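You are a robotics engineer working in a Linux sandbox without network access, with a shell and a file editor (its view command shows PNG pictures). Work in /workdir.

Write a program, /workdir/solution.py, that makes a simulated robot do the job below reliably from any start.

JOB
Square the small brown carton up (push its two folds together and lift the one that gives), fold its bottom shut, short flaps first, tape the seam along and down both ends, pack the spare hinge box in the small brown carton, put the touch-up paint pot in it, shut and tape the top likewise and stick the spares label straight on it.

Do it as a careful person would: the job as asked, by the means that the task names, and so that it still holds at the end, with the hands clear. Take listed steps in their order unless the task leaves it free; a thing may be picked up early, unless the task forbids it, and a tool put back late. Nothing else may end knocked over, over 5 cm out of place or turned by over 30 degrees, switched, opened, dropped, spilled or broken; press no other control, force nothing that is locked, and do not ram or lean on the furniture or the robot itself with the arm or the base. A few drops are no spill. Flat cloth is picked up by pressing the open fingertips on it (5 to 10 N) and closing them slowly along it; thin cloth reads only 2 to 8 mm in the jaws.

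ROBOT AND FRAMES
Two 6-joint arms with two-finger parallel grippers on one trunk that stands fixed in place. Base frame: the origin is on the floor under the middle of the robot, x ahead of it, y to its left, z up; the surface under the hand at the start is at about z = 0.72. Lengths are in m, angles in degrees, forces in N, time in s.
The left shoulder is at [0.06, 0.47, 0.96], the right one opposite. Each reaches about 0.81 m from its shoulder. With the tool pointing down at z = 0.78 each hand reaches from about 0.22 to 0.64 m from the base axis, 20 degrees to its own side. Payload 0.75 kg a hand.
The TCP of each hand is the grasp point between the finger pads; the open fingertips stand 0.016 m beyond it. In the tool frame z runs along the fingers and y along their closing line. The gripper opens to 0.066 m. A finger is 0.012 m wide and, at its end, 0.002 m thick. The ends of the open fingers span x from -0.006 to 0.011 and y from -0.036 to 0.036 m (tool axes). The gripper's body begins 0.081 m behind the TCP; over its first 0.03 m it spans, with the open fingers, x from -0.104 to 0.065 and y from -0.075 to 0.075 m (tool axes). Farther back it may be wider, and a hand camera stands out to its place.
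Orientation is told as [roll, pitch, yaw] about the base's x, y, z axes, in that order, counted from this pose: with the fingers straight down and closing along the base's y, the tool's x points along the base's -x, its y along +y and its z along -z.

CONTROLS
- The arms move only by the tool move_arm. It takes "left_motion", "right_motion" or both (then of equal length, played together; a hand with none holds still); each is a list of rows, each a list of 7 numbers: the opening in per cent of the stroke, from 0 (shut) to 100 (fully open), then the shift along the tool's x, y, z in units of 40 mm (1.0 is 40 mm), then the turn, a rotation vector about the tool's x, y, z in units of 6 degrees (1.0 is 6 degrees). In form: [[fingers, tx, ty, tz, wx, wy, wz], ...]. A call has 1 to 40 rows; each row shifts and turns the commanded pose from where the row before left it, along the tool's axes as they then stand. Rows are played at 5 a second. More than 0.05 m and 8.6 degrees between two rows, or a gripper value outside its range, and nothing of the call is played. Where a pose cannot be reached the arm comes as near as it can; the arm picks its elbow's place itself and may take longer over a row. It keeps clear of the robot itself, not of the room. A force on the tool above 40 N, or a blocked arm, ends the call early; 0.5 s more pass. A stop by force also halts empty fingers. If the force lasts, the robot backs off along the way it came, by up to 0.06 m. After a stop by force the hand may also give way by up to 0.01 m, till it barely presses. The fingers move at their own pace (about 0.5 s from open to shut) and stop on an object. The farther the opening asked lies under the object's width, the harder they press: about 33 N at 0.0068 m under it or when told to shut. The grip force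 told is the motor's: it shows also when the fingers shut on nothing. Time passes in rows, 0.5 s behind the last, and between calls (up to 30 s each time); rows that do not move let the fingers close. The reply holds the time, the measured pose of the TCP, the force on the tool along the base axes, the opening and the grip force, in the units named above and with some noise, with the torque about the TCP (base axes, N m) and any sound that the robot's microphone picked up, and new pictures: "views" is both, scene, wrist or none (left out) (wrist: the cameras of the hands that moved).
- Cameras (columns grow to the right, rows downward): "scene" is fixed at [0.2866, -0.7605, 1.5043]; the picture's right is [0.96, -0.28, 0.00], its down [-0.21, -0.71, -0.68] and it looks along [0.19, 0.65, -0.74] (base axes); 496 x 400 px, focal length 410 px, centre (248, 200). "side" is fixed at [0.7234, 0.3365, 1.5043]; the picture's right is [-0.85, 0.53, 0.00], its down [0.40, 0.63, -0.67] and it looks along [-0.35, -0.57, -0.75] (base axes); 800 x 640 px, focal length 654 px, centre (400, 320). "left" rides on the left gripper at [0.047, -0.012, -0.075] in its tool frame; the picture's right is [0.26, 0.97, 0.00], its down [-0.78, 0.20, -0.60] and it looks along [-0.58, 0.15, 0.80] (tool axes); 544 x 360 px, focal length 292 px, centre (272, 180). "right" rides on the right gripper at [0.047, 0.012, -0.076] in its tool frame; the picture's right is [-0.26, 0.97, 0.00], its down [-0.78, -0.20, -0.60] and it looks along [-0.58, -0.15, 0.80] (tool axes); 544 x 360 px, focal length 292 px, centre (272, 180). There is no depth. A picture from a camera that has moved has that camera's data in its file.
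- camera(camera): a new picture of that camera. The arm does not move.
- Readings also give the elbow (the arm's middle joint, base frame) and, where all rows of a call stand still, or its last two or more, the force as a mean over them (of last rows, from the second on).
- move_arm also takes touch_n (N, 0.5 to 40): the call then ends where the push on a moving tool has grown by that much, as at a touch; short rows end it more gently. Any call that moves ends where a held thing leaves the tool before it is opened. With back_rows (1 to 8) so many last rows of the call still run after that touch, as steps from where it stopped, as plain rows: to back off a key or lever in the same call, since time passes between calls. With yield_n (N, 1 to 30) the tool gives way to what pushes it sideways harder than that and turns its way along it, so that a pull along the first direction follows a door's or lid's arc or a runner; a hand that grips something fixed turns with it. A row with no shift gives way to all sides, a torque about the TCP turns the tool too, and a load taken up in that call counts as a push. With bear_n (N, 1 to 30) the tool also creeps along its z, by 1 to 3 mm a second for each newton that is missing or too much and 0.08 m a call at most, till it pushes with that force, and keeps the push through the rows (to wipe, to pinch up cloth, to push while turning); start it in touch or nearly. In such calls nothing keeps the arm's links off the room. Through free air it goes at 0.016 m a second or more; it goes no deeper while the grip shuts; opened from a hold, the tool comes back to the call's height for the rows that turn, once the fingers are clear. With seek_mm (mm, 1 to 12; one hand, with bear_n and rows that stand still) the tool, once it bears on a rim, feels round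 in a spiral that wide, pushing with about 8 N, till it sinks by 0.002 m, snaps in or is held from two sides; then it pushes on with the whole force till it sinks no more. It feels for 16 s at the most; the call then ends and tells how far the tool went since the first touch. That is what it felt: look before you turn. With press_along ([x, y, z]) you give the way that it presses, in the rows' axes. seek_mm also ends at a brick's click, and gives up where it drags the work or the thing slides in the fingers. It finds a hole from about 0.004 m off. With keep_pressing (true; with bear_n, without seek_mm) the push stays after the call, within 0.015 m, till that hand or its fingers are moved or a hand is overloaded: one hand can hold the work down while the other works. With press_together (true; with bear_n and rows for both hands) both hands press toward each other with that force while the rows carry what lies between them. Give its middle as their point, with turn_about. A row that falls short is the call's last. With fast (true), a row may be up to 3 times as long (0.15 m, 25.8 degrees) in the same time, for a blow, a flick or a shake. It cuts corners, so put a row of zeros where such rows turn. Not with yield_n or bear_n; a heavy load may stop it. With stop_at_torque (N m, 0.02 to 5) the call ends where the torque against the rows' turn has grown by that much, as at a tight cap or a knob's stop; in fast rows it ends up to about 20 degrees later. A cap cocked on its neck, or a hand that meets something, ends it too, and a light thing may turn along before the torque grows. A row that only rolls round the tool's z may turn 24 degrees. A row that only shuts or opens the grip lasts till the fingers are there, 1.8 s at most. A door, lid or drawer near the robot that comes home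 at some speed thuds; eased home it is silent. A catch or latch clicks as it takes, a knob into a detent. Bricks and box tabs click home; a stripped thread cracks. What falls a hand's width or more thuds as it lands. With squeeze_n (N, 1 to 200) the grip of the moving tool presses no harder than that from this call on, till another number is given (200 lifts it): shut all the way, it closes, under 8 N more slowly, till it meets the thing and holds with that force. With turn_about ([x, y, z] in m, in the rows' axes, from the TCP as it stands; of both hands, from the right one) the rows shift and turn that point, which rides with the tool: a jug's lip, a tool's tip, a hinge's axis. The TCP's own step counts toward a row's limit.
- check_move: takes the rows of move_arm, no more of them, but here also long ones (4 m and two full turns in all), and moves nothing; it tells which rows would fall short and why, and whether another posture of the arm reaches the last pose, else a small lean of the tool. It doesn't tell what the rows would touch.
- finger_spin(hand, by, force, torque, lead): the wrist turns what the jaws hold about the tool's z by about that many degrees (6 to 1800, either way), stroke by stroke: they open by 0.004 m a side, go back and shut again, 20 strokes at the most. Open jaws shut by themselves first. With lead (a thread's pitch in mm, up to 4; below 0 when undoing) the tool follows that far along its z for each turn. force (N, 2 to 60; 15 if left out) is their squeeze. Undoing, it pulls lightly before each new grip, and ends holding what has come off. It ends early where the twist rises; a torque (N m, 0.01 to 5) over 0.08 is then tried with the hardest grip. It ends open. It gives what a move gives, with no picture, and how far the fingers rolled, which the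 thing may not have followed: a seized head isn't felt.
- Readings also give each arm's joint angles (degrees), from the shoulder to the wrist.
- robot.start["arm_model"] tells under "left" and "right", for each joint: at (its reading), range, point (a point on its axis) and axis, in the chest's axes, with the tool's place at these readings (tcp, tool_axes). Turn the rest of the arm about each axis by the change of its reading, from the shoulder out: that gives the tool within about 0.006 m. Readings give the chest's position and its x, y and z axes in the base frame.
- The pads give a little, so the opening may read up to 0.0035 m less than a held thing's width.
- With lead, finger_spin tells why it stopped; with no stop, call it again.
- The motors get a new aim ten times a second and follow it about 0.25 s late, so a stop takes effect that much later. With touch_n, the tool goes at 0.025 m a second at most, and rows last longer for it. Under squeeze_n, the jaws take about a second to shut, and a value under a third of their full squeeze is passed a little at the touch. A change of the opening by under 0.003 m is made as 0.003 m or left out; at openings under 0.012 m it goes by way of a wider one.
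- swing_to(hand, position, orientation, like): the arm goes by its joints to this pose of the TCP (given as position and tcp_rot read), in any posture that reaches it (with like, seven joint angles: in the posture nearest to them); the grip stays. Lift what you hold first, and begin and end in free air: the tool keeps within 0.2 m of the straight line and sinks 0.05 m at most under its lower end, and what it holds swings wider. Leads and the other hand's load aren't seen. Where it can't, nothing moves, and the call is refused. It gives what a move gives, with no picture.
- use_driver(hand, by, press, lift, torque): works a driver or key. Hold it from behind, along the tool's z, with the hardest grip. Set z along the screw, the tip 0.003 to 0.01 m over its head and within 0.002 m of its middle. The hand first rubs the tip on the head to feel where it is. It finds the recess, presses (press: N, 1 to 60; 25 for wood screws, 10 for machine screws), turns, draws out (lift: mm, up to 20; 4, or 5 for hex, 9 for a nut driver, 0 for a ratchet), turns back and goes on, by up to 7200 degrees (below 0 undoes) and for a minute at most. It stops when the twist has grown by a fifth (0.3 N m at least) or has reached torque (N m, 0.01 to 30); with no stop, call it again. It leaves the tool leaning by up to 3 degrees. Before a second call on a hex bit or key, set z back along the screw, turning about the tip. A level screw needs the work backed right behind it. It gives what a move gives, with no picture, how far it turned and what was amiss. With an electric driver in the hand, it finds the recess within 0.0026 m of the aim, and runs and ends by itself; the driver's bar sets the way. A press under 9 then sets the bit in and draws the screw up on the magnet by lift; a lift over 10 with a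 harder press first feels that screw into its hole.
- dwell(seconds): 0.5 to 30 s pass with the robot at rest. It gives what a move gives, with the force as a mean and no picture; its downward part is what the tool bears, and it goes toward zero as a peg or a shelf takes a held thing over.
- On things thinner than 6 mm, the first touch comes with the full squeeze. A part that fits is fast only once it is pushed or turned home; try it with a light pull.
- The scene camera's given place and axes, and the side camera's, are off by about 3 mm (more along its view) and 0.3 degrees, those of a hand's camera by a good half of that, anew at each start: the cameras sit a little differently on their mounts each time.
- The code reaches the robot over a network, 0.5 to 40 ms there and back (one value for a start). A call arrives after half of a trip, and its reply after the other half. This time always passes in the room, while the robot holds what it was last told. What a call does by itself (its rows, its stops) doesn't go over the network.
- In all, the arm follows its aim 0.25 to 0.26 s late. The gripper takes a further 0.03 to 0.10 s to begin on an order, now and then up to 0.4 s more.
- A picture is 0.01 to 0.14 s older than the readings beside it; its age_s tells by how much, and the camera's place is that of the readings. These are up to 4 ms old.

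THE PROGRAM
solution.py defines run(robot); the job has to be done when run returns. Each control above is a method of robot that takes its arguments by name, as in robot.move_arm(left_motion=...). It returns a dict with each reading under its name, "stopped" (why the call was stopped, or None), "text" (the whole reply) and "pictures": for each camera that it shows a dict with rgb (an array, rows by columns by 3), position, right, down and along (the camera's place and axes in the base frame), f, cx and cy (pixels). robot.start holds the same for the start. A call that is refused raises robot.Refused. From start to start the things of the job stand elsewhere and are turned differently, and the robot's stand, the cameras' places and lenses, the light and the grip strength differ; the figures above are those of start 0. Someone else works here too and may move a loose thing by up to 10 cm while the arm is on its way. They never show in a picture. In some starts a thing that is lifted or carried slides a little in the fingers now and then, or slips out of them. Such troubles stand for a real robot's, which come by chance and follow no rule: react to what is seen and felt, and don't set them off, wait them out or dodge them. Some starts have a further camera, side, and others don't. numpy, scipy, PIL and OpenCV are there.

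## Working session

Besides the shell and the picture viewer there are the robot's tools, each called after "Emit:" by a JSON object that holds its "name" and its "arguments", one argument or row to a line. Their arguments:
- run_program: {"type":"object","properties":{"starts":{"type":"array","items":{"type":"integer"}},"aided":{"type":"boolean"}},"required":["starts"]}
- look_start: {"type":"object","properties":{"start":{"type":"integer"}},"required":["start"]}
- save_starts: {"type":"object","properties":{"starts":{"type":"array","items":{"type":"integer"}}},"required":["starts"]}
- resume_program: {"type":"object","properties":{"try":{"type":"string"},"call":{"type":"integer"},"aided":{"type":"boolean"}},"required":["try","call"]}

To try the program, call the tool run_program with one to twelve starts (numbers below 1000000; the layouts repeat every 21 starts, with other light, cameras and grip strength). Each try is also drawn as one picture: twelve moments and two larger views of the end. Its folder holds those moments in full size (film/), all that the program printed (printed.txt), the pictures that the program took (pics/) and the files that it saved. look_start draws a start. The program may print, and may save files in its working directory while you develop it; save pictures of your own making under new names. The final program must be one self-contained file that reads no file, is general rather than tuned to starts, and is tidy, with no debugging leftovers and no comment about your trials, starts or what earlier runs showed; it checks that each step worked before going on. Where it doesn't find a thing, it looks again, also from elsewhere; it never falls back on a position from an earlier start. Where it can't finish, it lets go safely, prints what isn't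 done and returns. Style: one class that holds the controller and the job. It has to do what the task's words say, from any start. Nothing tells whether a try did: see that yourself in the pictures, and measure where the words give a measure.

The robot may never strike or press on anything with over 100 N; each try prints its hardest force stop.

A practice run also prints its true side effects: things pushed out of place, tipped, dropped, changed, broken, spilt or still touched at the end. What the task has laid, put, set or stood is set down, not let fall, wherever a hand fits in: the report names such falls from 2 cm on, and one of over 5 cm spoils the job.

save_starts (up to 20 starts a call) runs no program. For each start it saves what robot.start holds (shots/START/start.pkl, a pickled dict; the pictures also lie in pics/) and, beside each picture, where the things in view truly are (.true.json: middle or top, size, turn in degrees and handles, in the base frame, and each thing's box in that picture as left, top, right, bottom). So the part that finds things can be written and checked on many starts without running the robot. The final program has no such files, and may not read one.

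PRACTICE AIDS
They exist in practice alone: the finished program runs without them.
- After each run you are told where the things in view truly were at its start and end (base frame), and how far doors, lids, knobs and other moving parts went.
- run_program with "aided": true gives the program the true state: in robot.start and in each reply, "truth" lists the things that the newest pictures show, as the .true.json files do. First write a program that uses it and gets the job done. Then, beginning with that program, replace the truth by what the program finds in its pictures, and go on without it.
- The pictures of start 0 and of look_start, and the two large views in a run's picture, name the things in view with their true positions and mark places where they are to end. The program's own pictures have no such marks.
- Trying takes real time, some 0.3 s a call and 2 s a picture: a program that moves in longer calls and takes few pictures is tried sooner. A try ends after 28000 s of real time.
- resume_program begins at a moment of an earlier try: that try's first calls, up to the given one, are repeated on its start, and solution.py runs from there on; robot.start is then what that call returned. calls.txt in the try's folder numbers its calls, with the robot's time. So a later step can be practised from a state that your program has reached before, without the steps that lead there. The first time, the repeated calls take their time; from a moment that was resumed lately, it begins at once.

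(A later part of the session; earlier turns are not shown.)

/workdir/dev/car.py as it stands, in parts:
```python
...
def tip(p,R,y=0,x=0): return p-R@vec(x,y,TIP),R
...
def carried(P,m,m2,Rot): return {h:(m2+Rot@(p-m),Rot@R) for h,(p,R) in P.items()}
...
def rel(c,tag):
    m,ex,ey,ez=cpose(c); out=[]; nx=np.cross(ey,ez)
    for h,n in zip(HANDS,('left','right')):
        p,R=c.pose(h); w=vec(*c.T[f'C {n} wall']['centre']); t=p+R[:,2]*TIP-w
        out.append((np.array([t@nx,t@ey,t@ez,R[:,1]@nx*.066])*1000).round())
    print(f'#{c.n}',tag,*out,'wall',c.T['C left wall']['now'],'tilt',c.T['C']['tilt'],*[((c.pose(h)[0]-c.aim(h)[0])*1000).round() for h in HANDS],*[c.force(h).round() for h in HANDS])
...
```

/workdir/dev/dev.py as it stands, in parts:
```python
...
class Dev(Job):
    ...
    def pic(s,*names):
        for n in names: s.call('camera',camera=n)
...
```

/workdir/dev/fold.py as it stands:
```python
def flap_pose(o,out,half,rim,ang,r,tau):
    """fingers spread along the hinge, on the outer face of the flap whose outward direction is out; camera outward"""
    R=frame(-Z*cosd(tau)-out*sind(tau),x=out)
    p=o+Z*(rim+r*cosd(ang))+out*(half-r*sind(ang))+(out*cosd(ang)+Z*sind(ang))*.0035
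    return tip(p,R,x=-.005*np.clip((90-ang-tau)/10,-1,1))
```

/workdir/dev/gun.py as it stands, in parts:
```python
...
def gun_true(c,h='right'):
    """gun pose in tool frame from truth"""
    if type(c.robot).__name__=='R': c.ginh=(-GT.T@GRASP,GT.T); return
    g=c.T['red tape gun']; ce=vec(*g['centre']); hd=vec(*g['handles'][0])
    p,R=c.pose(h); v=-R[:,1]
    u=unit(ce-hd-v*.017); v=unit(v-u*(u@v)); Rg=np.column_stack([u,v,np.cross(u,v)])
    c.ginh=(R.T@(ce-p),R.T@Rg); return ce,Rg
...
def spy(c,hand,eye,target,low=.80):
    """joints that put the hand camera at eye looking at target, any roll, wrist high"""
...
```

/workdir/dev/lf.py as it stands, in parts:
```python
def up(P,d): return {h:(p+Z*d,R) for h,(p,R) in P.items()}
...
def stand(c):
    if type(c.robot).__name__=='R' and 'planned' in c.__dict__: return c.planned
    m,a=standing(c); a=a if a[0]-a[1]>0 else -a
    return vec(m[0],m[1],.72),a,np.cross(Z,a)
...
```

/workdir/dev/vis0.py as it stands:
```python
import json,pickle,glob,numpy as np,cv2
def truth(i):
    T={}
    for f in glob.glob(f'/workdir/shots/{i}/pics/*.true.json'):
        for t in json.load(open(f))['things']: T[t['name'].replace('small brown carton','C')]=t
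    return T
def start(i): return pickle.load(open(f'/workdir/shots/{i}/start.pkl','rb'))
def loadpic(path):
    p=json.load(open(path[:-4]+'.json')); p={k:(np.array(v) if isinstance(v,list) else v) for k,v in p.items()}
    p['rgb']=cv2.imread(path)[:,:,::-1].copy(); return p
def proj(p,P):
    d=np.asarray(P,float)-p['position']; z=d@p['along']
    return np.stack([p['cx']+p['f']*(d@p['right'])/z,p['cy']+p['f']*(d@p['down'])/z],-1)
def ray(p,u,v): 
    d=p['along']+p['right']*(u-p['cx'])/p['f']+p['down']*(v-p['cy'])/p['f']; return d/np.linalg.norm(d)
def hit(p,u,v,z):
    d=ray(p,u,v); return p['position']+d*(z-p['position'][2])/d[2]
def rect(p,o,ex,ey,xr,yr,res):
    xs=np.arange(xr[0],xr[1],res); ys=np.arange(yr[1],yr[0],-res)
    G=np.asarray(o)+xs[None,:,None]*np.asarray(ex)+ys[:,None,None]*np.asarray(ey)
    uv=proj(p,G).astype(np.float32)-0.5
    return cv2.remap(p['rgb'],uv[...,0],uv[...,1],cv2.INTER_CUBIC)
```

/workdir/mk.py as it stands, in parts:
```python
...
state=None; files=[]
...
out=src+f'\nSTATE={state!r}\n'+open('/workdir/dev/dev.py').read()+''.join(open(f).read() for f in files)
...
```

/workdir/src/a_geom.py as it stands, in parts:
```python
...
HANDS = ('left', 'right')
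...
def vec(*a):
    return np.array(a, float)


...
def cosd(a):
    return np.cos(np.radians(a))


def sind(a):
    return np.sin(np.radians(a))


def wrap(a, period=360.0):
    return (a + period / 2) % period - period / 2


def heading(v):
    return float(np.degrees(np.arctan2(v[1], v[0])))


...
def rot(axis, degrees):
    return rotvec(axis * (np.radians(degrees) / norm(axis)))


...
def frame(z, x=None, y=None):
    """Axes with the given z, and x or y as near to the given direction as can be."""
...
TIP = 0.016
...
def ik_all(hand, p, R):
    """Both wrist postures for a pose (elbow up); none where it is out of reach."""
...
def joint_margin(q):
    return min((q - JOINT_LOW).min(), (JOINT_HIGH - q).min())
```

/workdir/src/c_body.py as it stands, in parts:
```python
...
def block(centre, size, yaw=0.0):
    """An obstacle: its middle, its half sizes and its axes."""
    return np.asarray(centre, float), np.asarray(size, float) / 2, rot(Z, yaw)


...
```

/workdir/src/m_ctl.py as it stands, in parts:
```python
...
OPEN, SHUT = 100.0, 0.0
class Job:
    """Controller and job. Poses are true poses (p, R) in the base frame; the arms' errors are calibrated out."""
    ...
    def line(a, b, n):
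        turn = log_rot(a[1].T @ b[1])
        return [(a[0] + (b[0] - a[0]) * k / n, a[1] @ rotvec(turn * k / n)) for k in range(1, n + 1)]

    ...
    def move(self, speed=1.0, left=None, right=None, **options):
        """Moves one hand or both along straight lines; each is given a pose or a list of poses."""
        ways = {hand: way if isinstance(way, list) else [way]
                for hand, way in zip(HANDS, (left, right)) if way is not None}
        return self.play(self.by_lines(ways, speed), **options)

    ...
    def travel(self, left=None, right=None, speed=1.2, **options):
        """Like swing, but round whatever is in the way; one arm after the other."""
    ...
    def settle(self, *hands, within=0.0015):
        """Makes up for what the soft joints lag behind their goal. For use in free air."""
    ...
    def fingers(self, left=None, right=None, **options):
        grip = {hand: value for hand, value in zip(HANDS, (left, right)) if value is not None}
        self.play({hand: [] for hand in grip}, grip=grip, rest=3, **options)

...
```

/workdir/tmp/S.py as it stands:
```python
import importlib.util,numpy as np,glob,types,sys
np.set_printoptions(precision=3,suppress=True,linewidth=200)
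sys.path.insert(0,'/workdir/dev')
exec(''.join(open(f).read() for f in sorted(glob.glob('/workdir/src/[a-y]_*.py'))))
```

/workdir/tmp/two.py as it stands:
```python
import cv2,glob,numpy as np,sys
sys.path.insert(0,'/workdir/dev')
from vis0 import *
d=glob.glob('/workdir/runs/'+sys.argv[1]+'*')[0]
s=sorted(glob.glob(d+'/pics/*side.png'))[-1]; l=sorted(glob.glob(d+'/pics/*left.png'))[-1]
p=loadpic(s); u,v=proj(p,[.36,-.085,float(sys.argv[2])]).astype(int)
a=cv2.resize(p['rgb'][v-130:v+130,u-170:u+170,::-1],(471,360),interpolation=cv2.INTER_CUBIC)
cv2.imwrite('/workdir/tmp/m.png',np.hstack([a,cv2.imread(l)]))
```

```bash
cd /workdir && python3 tmp/two.py 055 .9
```

```text
(no output)
```

View /workdir/tmp/m.png

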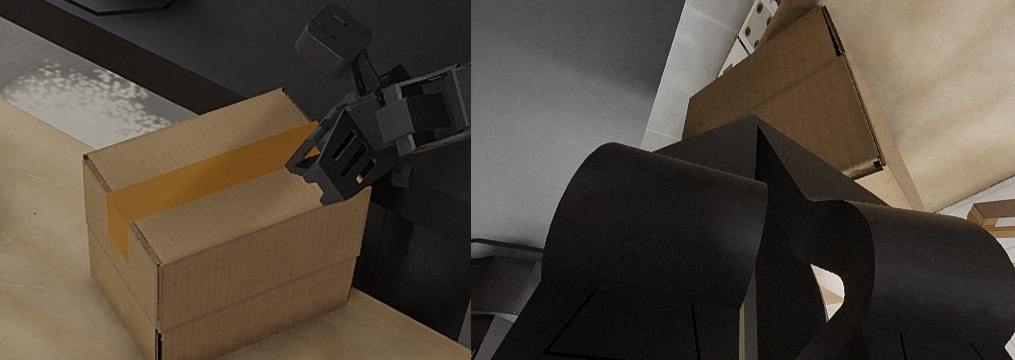

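```bash
cd /workdir
cat > dev/flip.py <<'E'
def put_gun(c,o,yaw):
    Rg=rot(Z,yaw); og,G=c.ginh; R=Rg@G.T; p=o-R@og
    c.travel(right=[(p+Z*.07,R),(p,R)],speed=.8); c.move(.4,right=(p+Z*.012,R)); c.load['right']=(0.,np.zeros(3)); c.move(.2,right=(p,R),rest=2)
    c.fingers(right=80); c.carried['right']=np.zeros((0,4)); c.point['right']=Z*TIP; c.move(.6,right=(p+Z*.07,R)); g=c.T['red tape gun']; print('gun',g['centre'],g['yaw'])
def ends(g,a,roll,lam,gap=0.):
    """a points to the right hand's end"""
    l=rot(a,roll)@-Z; out={}; k=np.clip(lam/5,-1,1)
    for h,s in zip(HANDS,(-1,1)):
        R=frame(-s*a*cosd(lam)+l*sind(lam),x=-l); out[h]=tip(g+s*a*(.1225+gap)-l*.005*k,R,x=.005*k)
    return out
def squeeze(P,a,F): return {h:P[h][1].T@(-s*a*F) for h,s in zip(HANDS,(-1,1))}
def flip(c,end,sense=1,F=10):
    o,a,b=stand(c); g=o+Z*.126; psi=heading(a); A=lambda p:rot(Z,p)@X
    mid=vec(end[0],end[1],.905); low=vec(end[0],end[1],.783)
    keys=[(g+Z*.015,psi,0,55)]+[(g+(mid-g)*f+Z*.015*(1-f),psi+(-90-psi)*f,0,55-30*f) for f in(.25,.5,.75,1)]
    keys+=[(mid,-90,sense*t,25*cosd(t)) for t in(30,60,90,120,150,180)]+[(low+Z*.03,-90,sense*180,-40),(low,-90,sense*180,-42)]
    W=[ends(g_,A(p),r,l) for g_,p,r,l in keys]; P=ends(g,a,0,55); Q=ends(g,a,0,55,.02)
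    c.blocks['carton']=block(o+Z*.095,(.245,.175,.19),psi)
    c.travel(**{h:[up(Q,.08)[h],Q[h],P[h]]+[w[h] for w in W] for h in HANDS},grip={'left':OPEN,'right':OPEN})
    c.move(.7,**Q); c.settle(*HANDS); c.move(.3,**P); c.move(**P,press=squeeze(P,a,F),rest=4); rel(c,'held')
    for w,k in zip(W,keys):
        c.move(.5,**w,press=squeeze(w,A(k[1]),F)); rel(c,str(k[1:]))
    c.move(**W[-1],press={h:np.zeros(3) for h in HANDS},rest=3); E=ends(low,A(-90),sense*180,-42,.025); c.move(.4,**E); c.move(**up(E,.12)); c.state('flipped')
    c.planned=(vec(end[0],end[1],.72),-Y,X)
E
cat > dev/e31.py <<'E'
def experiment(c):
    top=.9085; o,a,b=stand(c); P=lambda s,z:o*vec(1,1,0)+a*s+Z*z
    c.travel(left=spy(c,'left',P(-.25,1.0)+b*.1,P(-.12,top-.03),.88),grip={'left':OPEN}); c.pic('left')
    gun_true(c); put_gun(c,vec(.434,-.557,.749),-1)
    flip(c,(.36,-.08),SENSE); c.pic('side')
E
for s in 1 -1; do echo "SENSE=$s" > dev/par.py; ./mk.py dev/par.py dev/gun.py dev/car.py dev/fold.py dev/lf.py dev/tape.py dev/flip.py dev/e31.py @055:181 && ./dry.py | grep -E "ERR|Trace|WARN"; done
```

```text
/workdir/runs/055_start10
ERROR ['experiment:918', 'flip:908', 'travel:545', 'posture:396'] RuntimeError('the left hand cannot reach [ 0.202 -0.04   0.941] [(-290, array([  85.,   24.,   87.,  -36.,   54., -103.])), (-62, array([ 85.,  24.,  87., 144., -55.,  77.]))]')
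/workdir/runs/055_start10
ERROR ['experiment:918', 'flip:908', 'travel:545', 'posture:396'] RuntimeError('the left hand cannot reach [ 0.202 -0.04   0.941] [(-62, array([  85.,   24.,   87.,  -36.,   54., -103.])), (-290, array([ 85.,  24.,  87., 144., -55.,  77.]))]')
```

```bash
cd /workdir && cat > tmp/fk1.py <<'E'
exec(open('/workdir/tmp/S.py').read())
def tip(p,R,y=0,x=0): return p-R@vec(x,y,TIP),R
def track(h,poses):
    res=[]
    for q in ik_all(h,*poses[0]):
        qs=[q]; keys=[q]
        for a,b in zip(poses,poses[1:]):
            for P in Job.line(a,b,8):
                c=ik_all(h,*P)
                if not c: return []
                n=min(c,key=lambda c:np.abs(wrap(c-qs[-1])).sum()); qs.append(qs[-1]+wrap(n-qs[-1]))
            keys.append(qs[-1])
        res.append((min(joint_margin(q) for q in qs),np.array(qs),np.array(keys)))
    return res
def end(h,g,a,roll,lam,f,side=0):
    s=-1 if h=='left' else 1; l=rot(a,roll)@-Z
    R=frame(-s*a*cosd(lam)+l*sind(lam),x=-l*f); return tip(g+s*a*.1225,R)
if __name__=='__main__':
  A=lambda p:rot(Z,p)@X
  for h in HANDS:
    for sense in(1,-1):
        for f in(1,-1):
            g=vec(.36,-.093,.846); mid=vec(.36,-.08,.905); low=vec(.36,-.08,.783); psi=-26
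            keys=[(g,psi,0,55)]+[(g+(mid-g)*k,psi+(-90-psi)*k,0,55-30*k) for k in(.5,1)]
            keys+=[(mid,-90,sense*t,25*cosd(t)) for t in(30,60,90,120,150,180)]+[(low,-90,sense*180,-42)]
            m,qs,ks=max(track(h,[end(h,g_,A(p),r,l,f) for g_,p,r,l in keys]),key=lambda r:r[0])
            print(h,sense,f,'m',round(m),'q3',qs[:,2].min().round(),'q4',ks[:,3].round(),'q5',ks[:,4].round(),'q6',ks[:,5].round())
E
python3 tmp/fk1.py
```

```text
left 1 1 m -54 q3 91.0 q4 [138.  39. -81. -54. -45. -58. -76. -87. -81. -90.] q5 [-44.  -8. -46. -45. -63. -74. -72. -61. -46. -34.] q6 [ 82. 146. 229. 179. 139. 114.  96.  79.  49.  53.]
left 1 -1 m 31 q3 91.0 q4 [138.  39. -81. -54. -45. -58. -76. -87. -81. -90.] q5 [-44.  -8. -46. -45. -63. -74. -72. -61. -46. -34.] q6 [ -98.  -34.   49.   -1.  -41.  -66.  -84. -101. -131. -127.]
left -1 1 m -95 q3 91.0 q4 [ -42. -141. -261. -267. -256. -238. -225. -234. -261. -270.] q5 [44.  8. 46. 61. 72. 74. 63. 45. 46. 34.] q6 [-98. -34.  49.  79.  96. 114. 139. 179. 229. 233.]
left -1 -1 m -58 q3 91.0 q4 [138.  39. -81. -87. -76. -58. -45. -54. -81. -90.] q5 [-44.  -8. -46. -61. -72. -74. -63. -45. -46. -34.] q6 [-98. -34.  49.  79.  96. 114. 139. 179. 229. 233.]
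right 1 1 m 10 q3 37.0 q4 [ 28.  49.  85. 104. 110.  99.  86.  79.  85.  85.] q5 [104.  80.  62.  62.  77.  87.  85.  75.  62.  45.] q6 [  55.   56.   41.   -3.  -43.  -71.  -90. -110. -139. -145.]
right 1 -1 m 1 q3 37.0 q4 [-152. -131.  -95.  -76.  -70.  -81.  -94. -101.  -95.  -95.] q5 [-104.  -80.  -62.  -62.  -77.  -87.  -85.  -75.  -62.  -45.] q6 [  55.   56.   41.   -3.  -43.  -71.  -90. -110. -139. -145.]
right -1 1 m 1 q3 37.0 q4 [-152. -131.  -95. -101.  -94.  -81.  -70.  -76.  -95.  -95.] q5 [-104.  -80.  -62.  -75.  -85.  -87.  -77.  -62.  -62.  -45.] q6 [-125. -124. -139. -110.  -90.  -71.  -43.   -3.   41.   35.]
right -1 -1 m 10 q3 37.0 q4 [ 28.  49.  85.  79.  86.  99. 110. 104.  85.  85.] q5 [104.  80.  62.  75.  85.  87.  77.  62.  62.  45.] q6 [-125. -124. -139. -110.  -90.  -71.  -43.   -3.   41.   35.]
```

```bash
cd /workdir && cat > tmp/fk2.py <<'E'
__name__='x'
exec(open('/workdir/tmp/fk1.py').read())
def side(h,g,n,roll,lam,f):
    s=-1 if h=='left' else 1; l=rot(n,roll)@-Z
    R=frame(-s*n*cosd(lam)+l*sind(lam),x=-l*f); return tip(g+s*n*.087,R)
A=lambda p:rot(Z,p-90)@X
for h in HANDS:
    for sense in(1,-1):
        for f in(1,-1):
            g=vec(.35,-.10,.846); mid=vec(.36,-.08,.915); low=vec(.35,-.11,.783); psi=-26
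            keys=[(g,psi,0,35)]+[(g+(mid-g)*k,psi*(1-k),0,35-10*k) for k in(.5,1)]
            keys+=[(mid,0,sense*t,25*cosd(t)) for t in(30,60,90,120,150,180)]+[(low,-8,sense*180,-40)]
            m,qs,ks=max(track(h,[side(h,g_,A(p),r,l,f) for g_,p,r,l in keys]),key=lambda r:r[0])
            print(h,sense,f,'m',round(m),'q3',qs[:,2].min().round(),qs[:,2].max().round(),'q4',ks[:,3].round(),'q5',ks[:,4].round(),'q6',ks[:,5].round())
E
python3 tmp/fk2.py
```

```text
left 1 1 m 22 q3 71.0 118.0 q4 [ 63.  78.  98. 127. 138. 125. 106.  93.  98.  78.] q5 [64. 52. 43. 41. 58. 70. 69. 58. 43. 38.] q6 [  72.   64.   54.    2.  -39.  -63.  -80.  -97. -126. -115.]
left 1 -1 m 22 q3 71.0 118.0 q4 [-117. -102.  -82.  -53.  -42.  -55.  -74.  -87.  -82. -102.] q5 [-64. -52. -43. -41. -58. -70. -69. -58. -43. -38.] q6 [  72.   64.   54.    2.  -39.  -63.  -80.  -97. -126. -115.]
left -1 1 m 22 q3 71.0 118.0 q4 [-117. -102.  -82.  -87.  -74.  -55.  -42.  -53.  -82. -102.] q5 [-64. -52. -43. -58. -69. -70. -58. -41. -43. -38.] q6 [-108. -116. -126.  -97.  -80.  -63.  -39.    2.   54.   65.]
left -1 -1 m 22 q3 71.0 118.0 q4 [ 63.  78.  98.  93. 106. 125. 138. 127.  98.  78.] q5 [64. 52. 43. 58. 69. 70. 58. 41. 43. 38.] q6 [-108. -116. -126.  -97.  -80.  -63.  -39.    2.   54.   65.]
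right 1 1 m 19 q3 119.0 149.0 q4 [141. 108.  88. 109. 117. 105.  90.  82.  88. 105.] q5 [36. 45. 59. 57. 73. 84. 82. 72. 59. 43.] q6 [  17.   34.   44.   -0.  -41.  -69.  -88. -107. -136. -156.]
right 1 -1 m 19 q3 119.0 149.0 q4 [-39. -72. -92. -71. -63. -75. -90. -98. -92. -75.] q5 [-36. -45. -59. -57. -73. -84. -82. -72. -59. -43.] q6 [  17.   34.   44.   -0.  -41.  -69.  -88. -107. -136. -156.]
right -1 1 m 12 q3 119.0 149.0 q4 [-39. -72. -92. -98. -90. -75. -63. -71. -92. -75.] q5 [-36. -45. -59. -72. -82. -84. -73. -57. -59. -43.] q6 [-163. -146. -136. -107.  -88.  -69.  -41.   -0.   44.   24.]
right -1 -1 m 12 q3 119.0 149.0 q4 [141. 108.  88.  82.  90. 105. 117. 109.  88. 105.] q5 [36. 45. 59. 72. 82. 84. 73. 57. 59. 43.] q6 [-163. -146. -136. -107.  -88.  -69.  -41.   -0.   44.   24.]
```

```bash
cd /workdir && ls && ls src dev tmp && wc -l src/*.py dev/*.py
```

```text
b.sh
dev
dry.py
mk.py
pics
runs
shots
solution.py
src
start0
tmp
tools_montage.py
dev:
car.py
dev.py
e1.py
e10.py
e11.py
e12.py
e13.py
e14.py
e15.py
e16.py
e17.py
e18.py
e19.py
e2.py
e20.py
e21.py
e22.py
e23.py
e24.py
e25.py
e26.py
e27.py
e28.py
e29.py
e3.py
e30.py
e31.py
e4.py
e5.py
e6.py
e7.py
e8.py
e9.py
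flip.py
fold.py
gun.py
lf.py
lib.py
lib0.py
par.py
sq.py
tape.py
vis0.py

src:
a_geom.py
b_cam.py
c_body.py
m_ctl.py

tmp:
S.py
cal1.py
crop.py
design.py
fit.py
fit2.py
fit3.py
fitk.py
fk1.py
fk2.py
g.py
g1.py
gk.py
k.py
lag.py
log.pkl
m.png
m1.png
m2.png
m3.png
mast.py
prof.png
q.py
states.pkl
stiff.py
t.py
two.py
v.py
views_008_start10.pkl
views_008_start16.pkl
  165 src/a_geom.py
   90 src/b_cam.py
   42 src/c_body.py
  329 src/m_ctl.py
   47 dev/car.py
   44 dev/dev.py
   16 dev/e1.py
   26 dev/e10.py
    5 dev/e11.py
   18 dev/e12.py
   17 dev/e13.py
   20 dev/e14.py
    9 dev/e15.py
    2 dev/e16.py
   13 dev/e17.py
   26 dev/e18.py
   14 dev/e19.py
   15 dev/e2.py
   17 dev/e20.py
   16 dev/e21.py
    9 dev/e22.py
    7 dev/e23.py
    5 dev/e24.py
   10 dev/e25.py
   22 dev/e26.py
   12 dev/e27.py
    9 dev/e28.py
   22 dev/e29.py
   13 dev/e3.py
    4 dev/e30.py
    5 dev/e31.py
   21 dev/e4.py
   10 dev/e5.py
   15 dev/e6.py
   18 dev/e7.py
   24 dev/e8.py
   37 dev/e9.py
   24 dev/flip.py
    5 dev/fold.py
   48 dev/gun.py
   71 dev/lf.py
  127 dev/lib.py
   43 dev/lib0.py
    1 dev/par.py
   34 dev/sq.py
   45 dev/tape.py
   22 dev/vis0.py
 1594 total
```

```bash
cd /workdir && cat src/a_geom.py src/b_cam.py src/c_body.py
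```

```text
"""Make up, pack, tape and label the small brown carton with two arms."""
import itertools

import cv2
import numpy as np
from scipy import ndimage
from scipy.optimize import least_squares
from scipy.spatial.transform import Rotation

HANDS = ('left', 'right')
X, Y, Z = np.eye(3)
TABLE = 0.72


# ---------------------------------------------------------------- geometry

def vec(*a):
    return np.array(a, float)


def norm(v):
    return float(np.linalg.norm(v))


def unit(v):
    v = np.asarray(v, float)
    return v / np.linalg.norm(v)


def cosd(a):
    return np.cos(np.radians(a))


def sind(a):
    return np.sin(np.radians(a))


def wrap(a, period=360.0):
    return (a + period / 2) % period - period / 2


def heading(v):
    return float(np.degrees(np.arctan2(v[1], v[0])))


def rotvec(v):
    """Rotation matrix of a rotation vector in radians."""
    return cv2.Rodrigues(np.asarray(v, float))[0]


def rot(axis, degrees):
    return rotvec(axis * (np.radians(degrees) / norm(axis)))


def log_rot(R):
    return Rotation.from_matrix(R).as_rotvec()


def angle_between(Ra, Rb):
    return float(np.degrees(np.arccos(np.clip((np.sum(Ra * Rb) - 1) / 2, -1, 1))))


def frame(z, x=None, y=None):
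    """Axes with the given z, and x or y as near to the given direction as can be."""
    z = unit(z)
    if y is None:
        x = unit(np.asarray(x, float) - z * np.dot(x, z))
        return np.column_stack([x, np.cross(z, x), z])
    y = unit(np.asarray(y, float) - z * np.dot(y, z))
    return np.column_stack([np.cross(y, z), y, z])


# -------------------------------------------------------------------- arms

DOWN = np.diag([-1.0, 1.0, -1.0])
SHOULDER = {'left': vec(0.06, 0.47, 0.96), 'right': vec(0.06, -0.47, 0.96)}
JOINT_SIGN = {'left': vec(-1, 1, 1, -1, 1, -1), 'right': vec(1, 1, 1, 1, 1, 1)}
JOINT_LOW = vec(-175, -104, 2, -175, -105, -175)
JOINT_HIGH = vec(175, 70, 178, 175, 126, 175)
UPPER_ARM = vec(0.0595, 0, 0.3)
FOREARM = 0.3
WRIST_TO_TCP = 0.1998
TIP = 0.016
CAMERA_MOUNT = {
    'left': (vec(0.0468, -0.0124, -0.0753), frame([-0.577, 0.153, 0.802], x=[0.256, 0.967, 0])),
    'right': (vec(0.0468, 0.0124, -0.0757), frame([-0.577, -0.153, 0.802], x=[-0.256, 0.967, 0])),
}


def links(hand, q, error=None):
    """TCP, tool axes, elbow and wrist at the joint readings q.

    error: joint offsets (degrees), shift (mm) and tilt (degrees) of the arm's foot, link lengths (mm).
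    """
    shoulder, upper, forearm, R = SHOULDER[hand], UPPER_ARM, FOREARM, np.eye(3)
    if error is not None:
        q = q + error[:6]
        shoulder = shoulder + error[6:9] * 1e-3
        R = rotvec(np.radians([error[9], error[10], 0]))
        upper, forearm = upper + vec(error[11], 0, error[12]) * 1e-3, forearm + error[13] * 1e-3
    q = np.asarray(q, float) * JOINT_SIGN[hand]
    R = R @ rot(Z, q[0]) @ rot(Y, q[1])
    elbow = shoulder + R @ upper
    R = R @ rot(Y, q[2])
    wrist = elbow + R[:, 2] * forearm
    R = R @ rot(Z, q[3]) @ rot(Y, q[4]) @ rot(Z, q[5])
    return wrist + R[:, 2] * WRIST_TO_TCP, R, elbow, wrist


def fk(hand, q, error=None):
    return links(hand, q, error)[:2]


def corrected(hand, q, error, p, R):
    """The true pose of something on the tool that the motors read as (p, R)."""
    (p_read, R_read), (p_true, R_true) = fk(hand, q), fk(hand, q, error)
    turn = R_true @ R_read.T
    return p_true + turn @ (p - p_read), turn @ R


def ik_all(hand, p, R):
    """Both wrist postures for a pose (elbow up); none where it is out of reach."""
    w = p - R[:, 2] * WRIST_TO_TCP - SHOULDER[hand]
    upper = norm(UPPER_ARM)
    lean = np.degrees(np.arctan2(UPPER_ARM[0], UPPER_ARM[2]))
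    c = (w @ w - upper ** 2 - FOREARM ** 2) / (2 * upper * FOREARM)
    if abs(c) > 1:
        return []
    bend = np.degrees(np.arccos(c))
    q1, q3 = heading(w), bend + lean
    q2 = np.degrees(np.arctan2(np.hypot(w[0], w[1]), w[2])
                    - np.arctan2(FOREARM * sind(bend), upper + FOREARM * cosd(bend))) - lean
    M = (rot(Z, q1) @ rot(Y, q2 + q3)).T @ R
    q5 = np.degrees(np.arccos(np.clip(M[2, 2], -1, 1)))
    q4, q6 = heading(M[:, 2]), heading([-M[2, 0], M[2, 1]])
    return [vec(q1, q2, q3, q4, q5, q6) * JOINT_SIGN[hand],
            vec(q1, q2, q3, wrap(q4 + 180), -q5, wrap(q6 + 180)) * JOINT_SIGN[hand]]


def ik(hand, p, R, near, error):
    """The joint readings, in the posture nearest to near, that truly bring the tool to a pose; or None."""
    aim_p, aim_R, q = p, R, near + error[:6]
    for _ in range(3):
        choices = ik_all(hand, aim_p, aim_R)
        if not choices:
            return None
        q = min(choices, key=lambda c: np.abs(c - q).sum())
        got_p, got_R = fk(hand, q - error[:6], error)
        aim_p, aim_R = aim_p + p - got_p, R @ got_R.T @ aim_R
    return q - error[:6]


def joint_torques(hand, q, force, point):
    """The torques with which the joints exert a force at a point given in the tool's axes."""
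    def place(angles):
        p, R = fk(hand, angles)
        return p + R @ point
    here = place(q)
    return np.array([(place(q + e * 0.01) - here) @ force for e in np.eye(6)]) / np.radians(0.01)


def joint_margin(q):
    return min((q - JOINT_LOW).min(), (JOINT_HIGH - q).min())


# ----------------------------------------------------------------- cameras

# Where the open fingers lie in the right hand's picture, in units of the focal length from its centre.
FINGER_SHADOWS = [[(-0.3, -0.19), (-0.26, -0.06), (-0.4, 0.9), (-1.3, 0.9), (-1.3, 0.3)],
                  [(0.27, -0.36), (1.3, -0.3), (1.3, 0.9), (0.85, 0.9), (0.27, -0.2)]]


def project(view, points):
    """Pixel coordinates (pixel centres at whole numbers) of base-frame points."""
    d = (np.asarray(points, float) - view['p']) @ view['R']
    return d[..., :2] / np.maximum(d[..., 2:], 1e-3) * view['f'] + view['c']


def rays(view, pixels):
    d = (np.asarray(pixels, float) - view['c']) / view['f']
    return np.concatenate([d, np.ones_like(d[..., :1])], -1) @ view['R'].T


def on_level(view, pixels, z):
    """Where the rays through these pixels meet the height z."""
    d = rays(view, pixels)
    return view['p'] + d * (z - view['p'][2]) / np.minimum(d[..., 2:], -1e-3)


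def make_view(name, picture, q=None):
    """A picture with its camera's data, the joint readings and the mask of what the fingers leave free."""
    rgb = np.ascontiguousarray(picture['rgb'])
    view = dict(name=name, rgb=rgb, q=q, f=picture['f'], c=vec(picture['cx'], picture['cy']) - 0.5,
                p0=np.array(picture['position'], float), R0=frame(picture['along'], x=picture['right']),
                free=np.ones(rgb.shape[:2], np.uint8))
    view['p'], view['R'] = view['p0'], view['R0']
    if name in HANDS:
        mirror = vec(1 if name == 'right' else -1, 1)
        for shadow in FINGER_SHADOWS:
            cv2.fillPoly(view['free'], [np.int32(np.array(shadow) * mirror * view['f'] + view['c'])], 0)
    return view


def camera_pose(view, error):
    """A camera's true pose, given its mounting error and, for a hand's camera, the arm's errors."""
    p, R = view['p0'], view['R0']
    if view['q'] is not None:
        p, R = corrected(view['name'], view['q'], error[6:], p, R)
    return p + R @ error[:3] * 1e-3, R @ rotvec(np.radians(error[3:6]))


def features(view):
    if 'features' not in view:
        grey = cv2.cvtColor(view['rgb'], cv2.COLOR_RGB2GRAY)
        grey = cv2.createCLAHE(2.0, (4, 4)).apply(cv2.GaussianBlur(grey, (0, 0), 0.6))
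        sift = cv2.SIFT_create(1500, contrastThreshold=0.02, enable_precise_upscale=True)
        points, descriptors = sift.detectAndCompute(grey, view['free'])
        if descriptors is None:
            points, descriptors = [], np.zeros((0, 128), np.float32)
        view['features'] = (np.array([k.pt for k in points]).reshape(-1, 2),
                            np.sqrt(descriptors / (descriptors.sum(1, keepdims=True) + 1e-6)))
    return view['features']


def epipolar_error(a, b, da, db):
    """How far, in pixels, rays da from view a and db from view b miss each other."""
    base = b['p'] - a['p']
    na, nb = np.cross(base, da), np.cross(base, db)
    spread = (np.sum((na @ b['R'][:, :2]) ** 2, -1) / b['f'] ** 2
              + np.sum((nb @ a['R'][:, :2]) ** 2, -1) / a['f'] ** 2)
    return np.sum(na * db, -1) / np.sqrt(spread + 1e-18)


def match(a, b, gate):
    """Pixel pairs that look alike in two views and lie within gate pixels of each other's epipolar line."""
    (pa, fa), (pb, fb) = features(a), features(b)
    if min(len(pa), len(pb)) < 3:
        return pa[:0], pb[:0]
    distance = np.sqrt(np.maximum(2 - 2 * fa @ fb.T, 0))
    best = distance.argmin(1)
    two = np.partition(distance, 1, axis=1)[:, :2]
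    keep = (distance.argmin(0)[best] == np.arange(len(pa))) & (two[:, 0] < 0.85 * two[:, 1]) & (two[:, 0] < 0.5)
    pa, pb = pa[keep], pb[best[keep]]
    keep = np.abs(epipolar_error(a, b, rays(a, pa), rays(b, pb))) < gate
    return pa[keep], pb[keep]


def triangulate(a, b, pa, pb):
    da, db = rays(a, pa), rays(b, pb)
    n = np.cross(da, db)
    base, area = b['p'] - a['p'], np.sum(n * n, -1) + 1e-12
    ta, tb = np.sum(np.cross(base, db) * n, -1) / area, np.sum(np.cross(base, da) * n, -1) / area
    return (a['p'] + da * ta[:, None] + b['p'] + db * tb[:, None]) / 2, np.minimum(ta, tb)




# ------------------------------------------------------------------ clearance

def hand_balls(opening):
    """Balls (x, y, z, radius) in the tool's axes that cover the gripper."""
    balls = [(0.047, 0, -0.08, 0.028), (-0.07, 0, -0.135, 0.048), (0, 0, -0.15, 0.045), (0, 0, -0.2, 0.05),
             (0, 0, -0.095, 0.035)]
    for side in (1, -1):
        y = side * opening / 2
        balls += [(0, y + side * 0.002, 0.011, 0.006), (0, y + side * 0.007, -0.008, 0.013),
                  (0, y + side * 0.014, -0.04, 0.024), (0, side * 0.05, -0.09, 0.035)]
    return np.array(balls)


def arm_balls(hand, q, error, on_tool):
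    p, R, elbow, wrist = links(hand, q, error)
    forearm = [(*(wrist + (elbow - wrist) * k), 0.048) for k in (0.25, 0.5, 0.75, 1.0)]
    return np.vstack([np.column_stack([p + on_tool[:, :3] @ R.T, on_tool[:, 3]]), forearm])


def block(centre, size, yaw=0.0):
    """An obstacle: its middle, its half sizes and its axes."""
    return np.asarray(centre, float), np.asarray(size, float) / 2, rot(Z, yaw)


def gap_to_blocks(balls, blocks):
    gap = 1.0
    for centre, half, R in blocks:
        d = np.abs((balls[:, :3] - centre) @ R) - half
        gap = min(gap, (np.linalg.norm(np.maximum(d, 0), axis=1) + np.minimum(d.max(1), 0) - balls[:, 3]).min())
    return gap


def gap_between(a, b):
    return (np.linalg.norm(a[:, None, :3] - b[None, :, :3], axis=2) - a[:, None, 3] - b[None, :, 3]).min()


# The table, the robot's plinth, its two arm columns and the mast between them.
FIXTURES = [block((0.5, 0, TABLE - 0.5), (3, 3, 1)), block((-0.025, 0, 0.73), (0.4, 1.3, 0.2)),
            block((0.06, 0.47, 0.9), (0.11, 0.11, 0.2)), block((0.06, -0.47, 0.9), (0.11, 0.11, 0.2)),
            block((-0.21, 0, 1.2), (0.08, 0.08, 0.9))]
```

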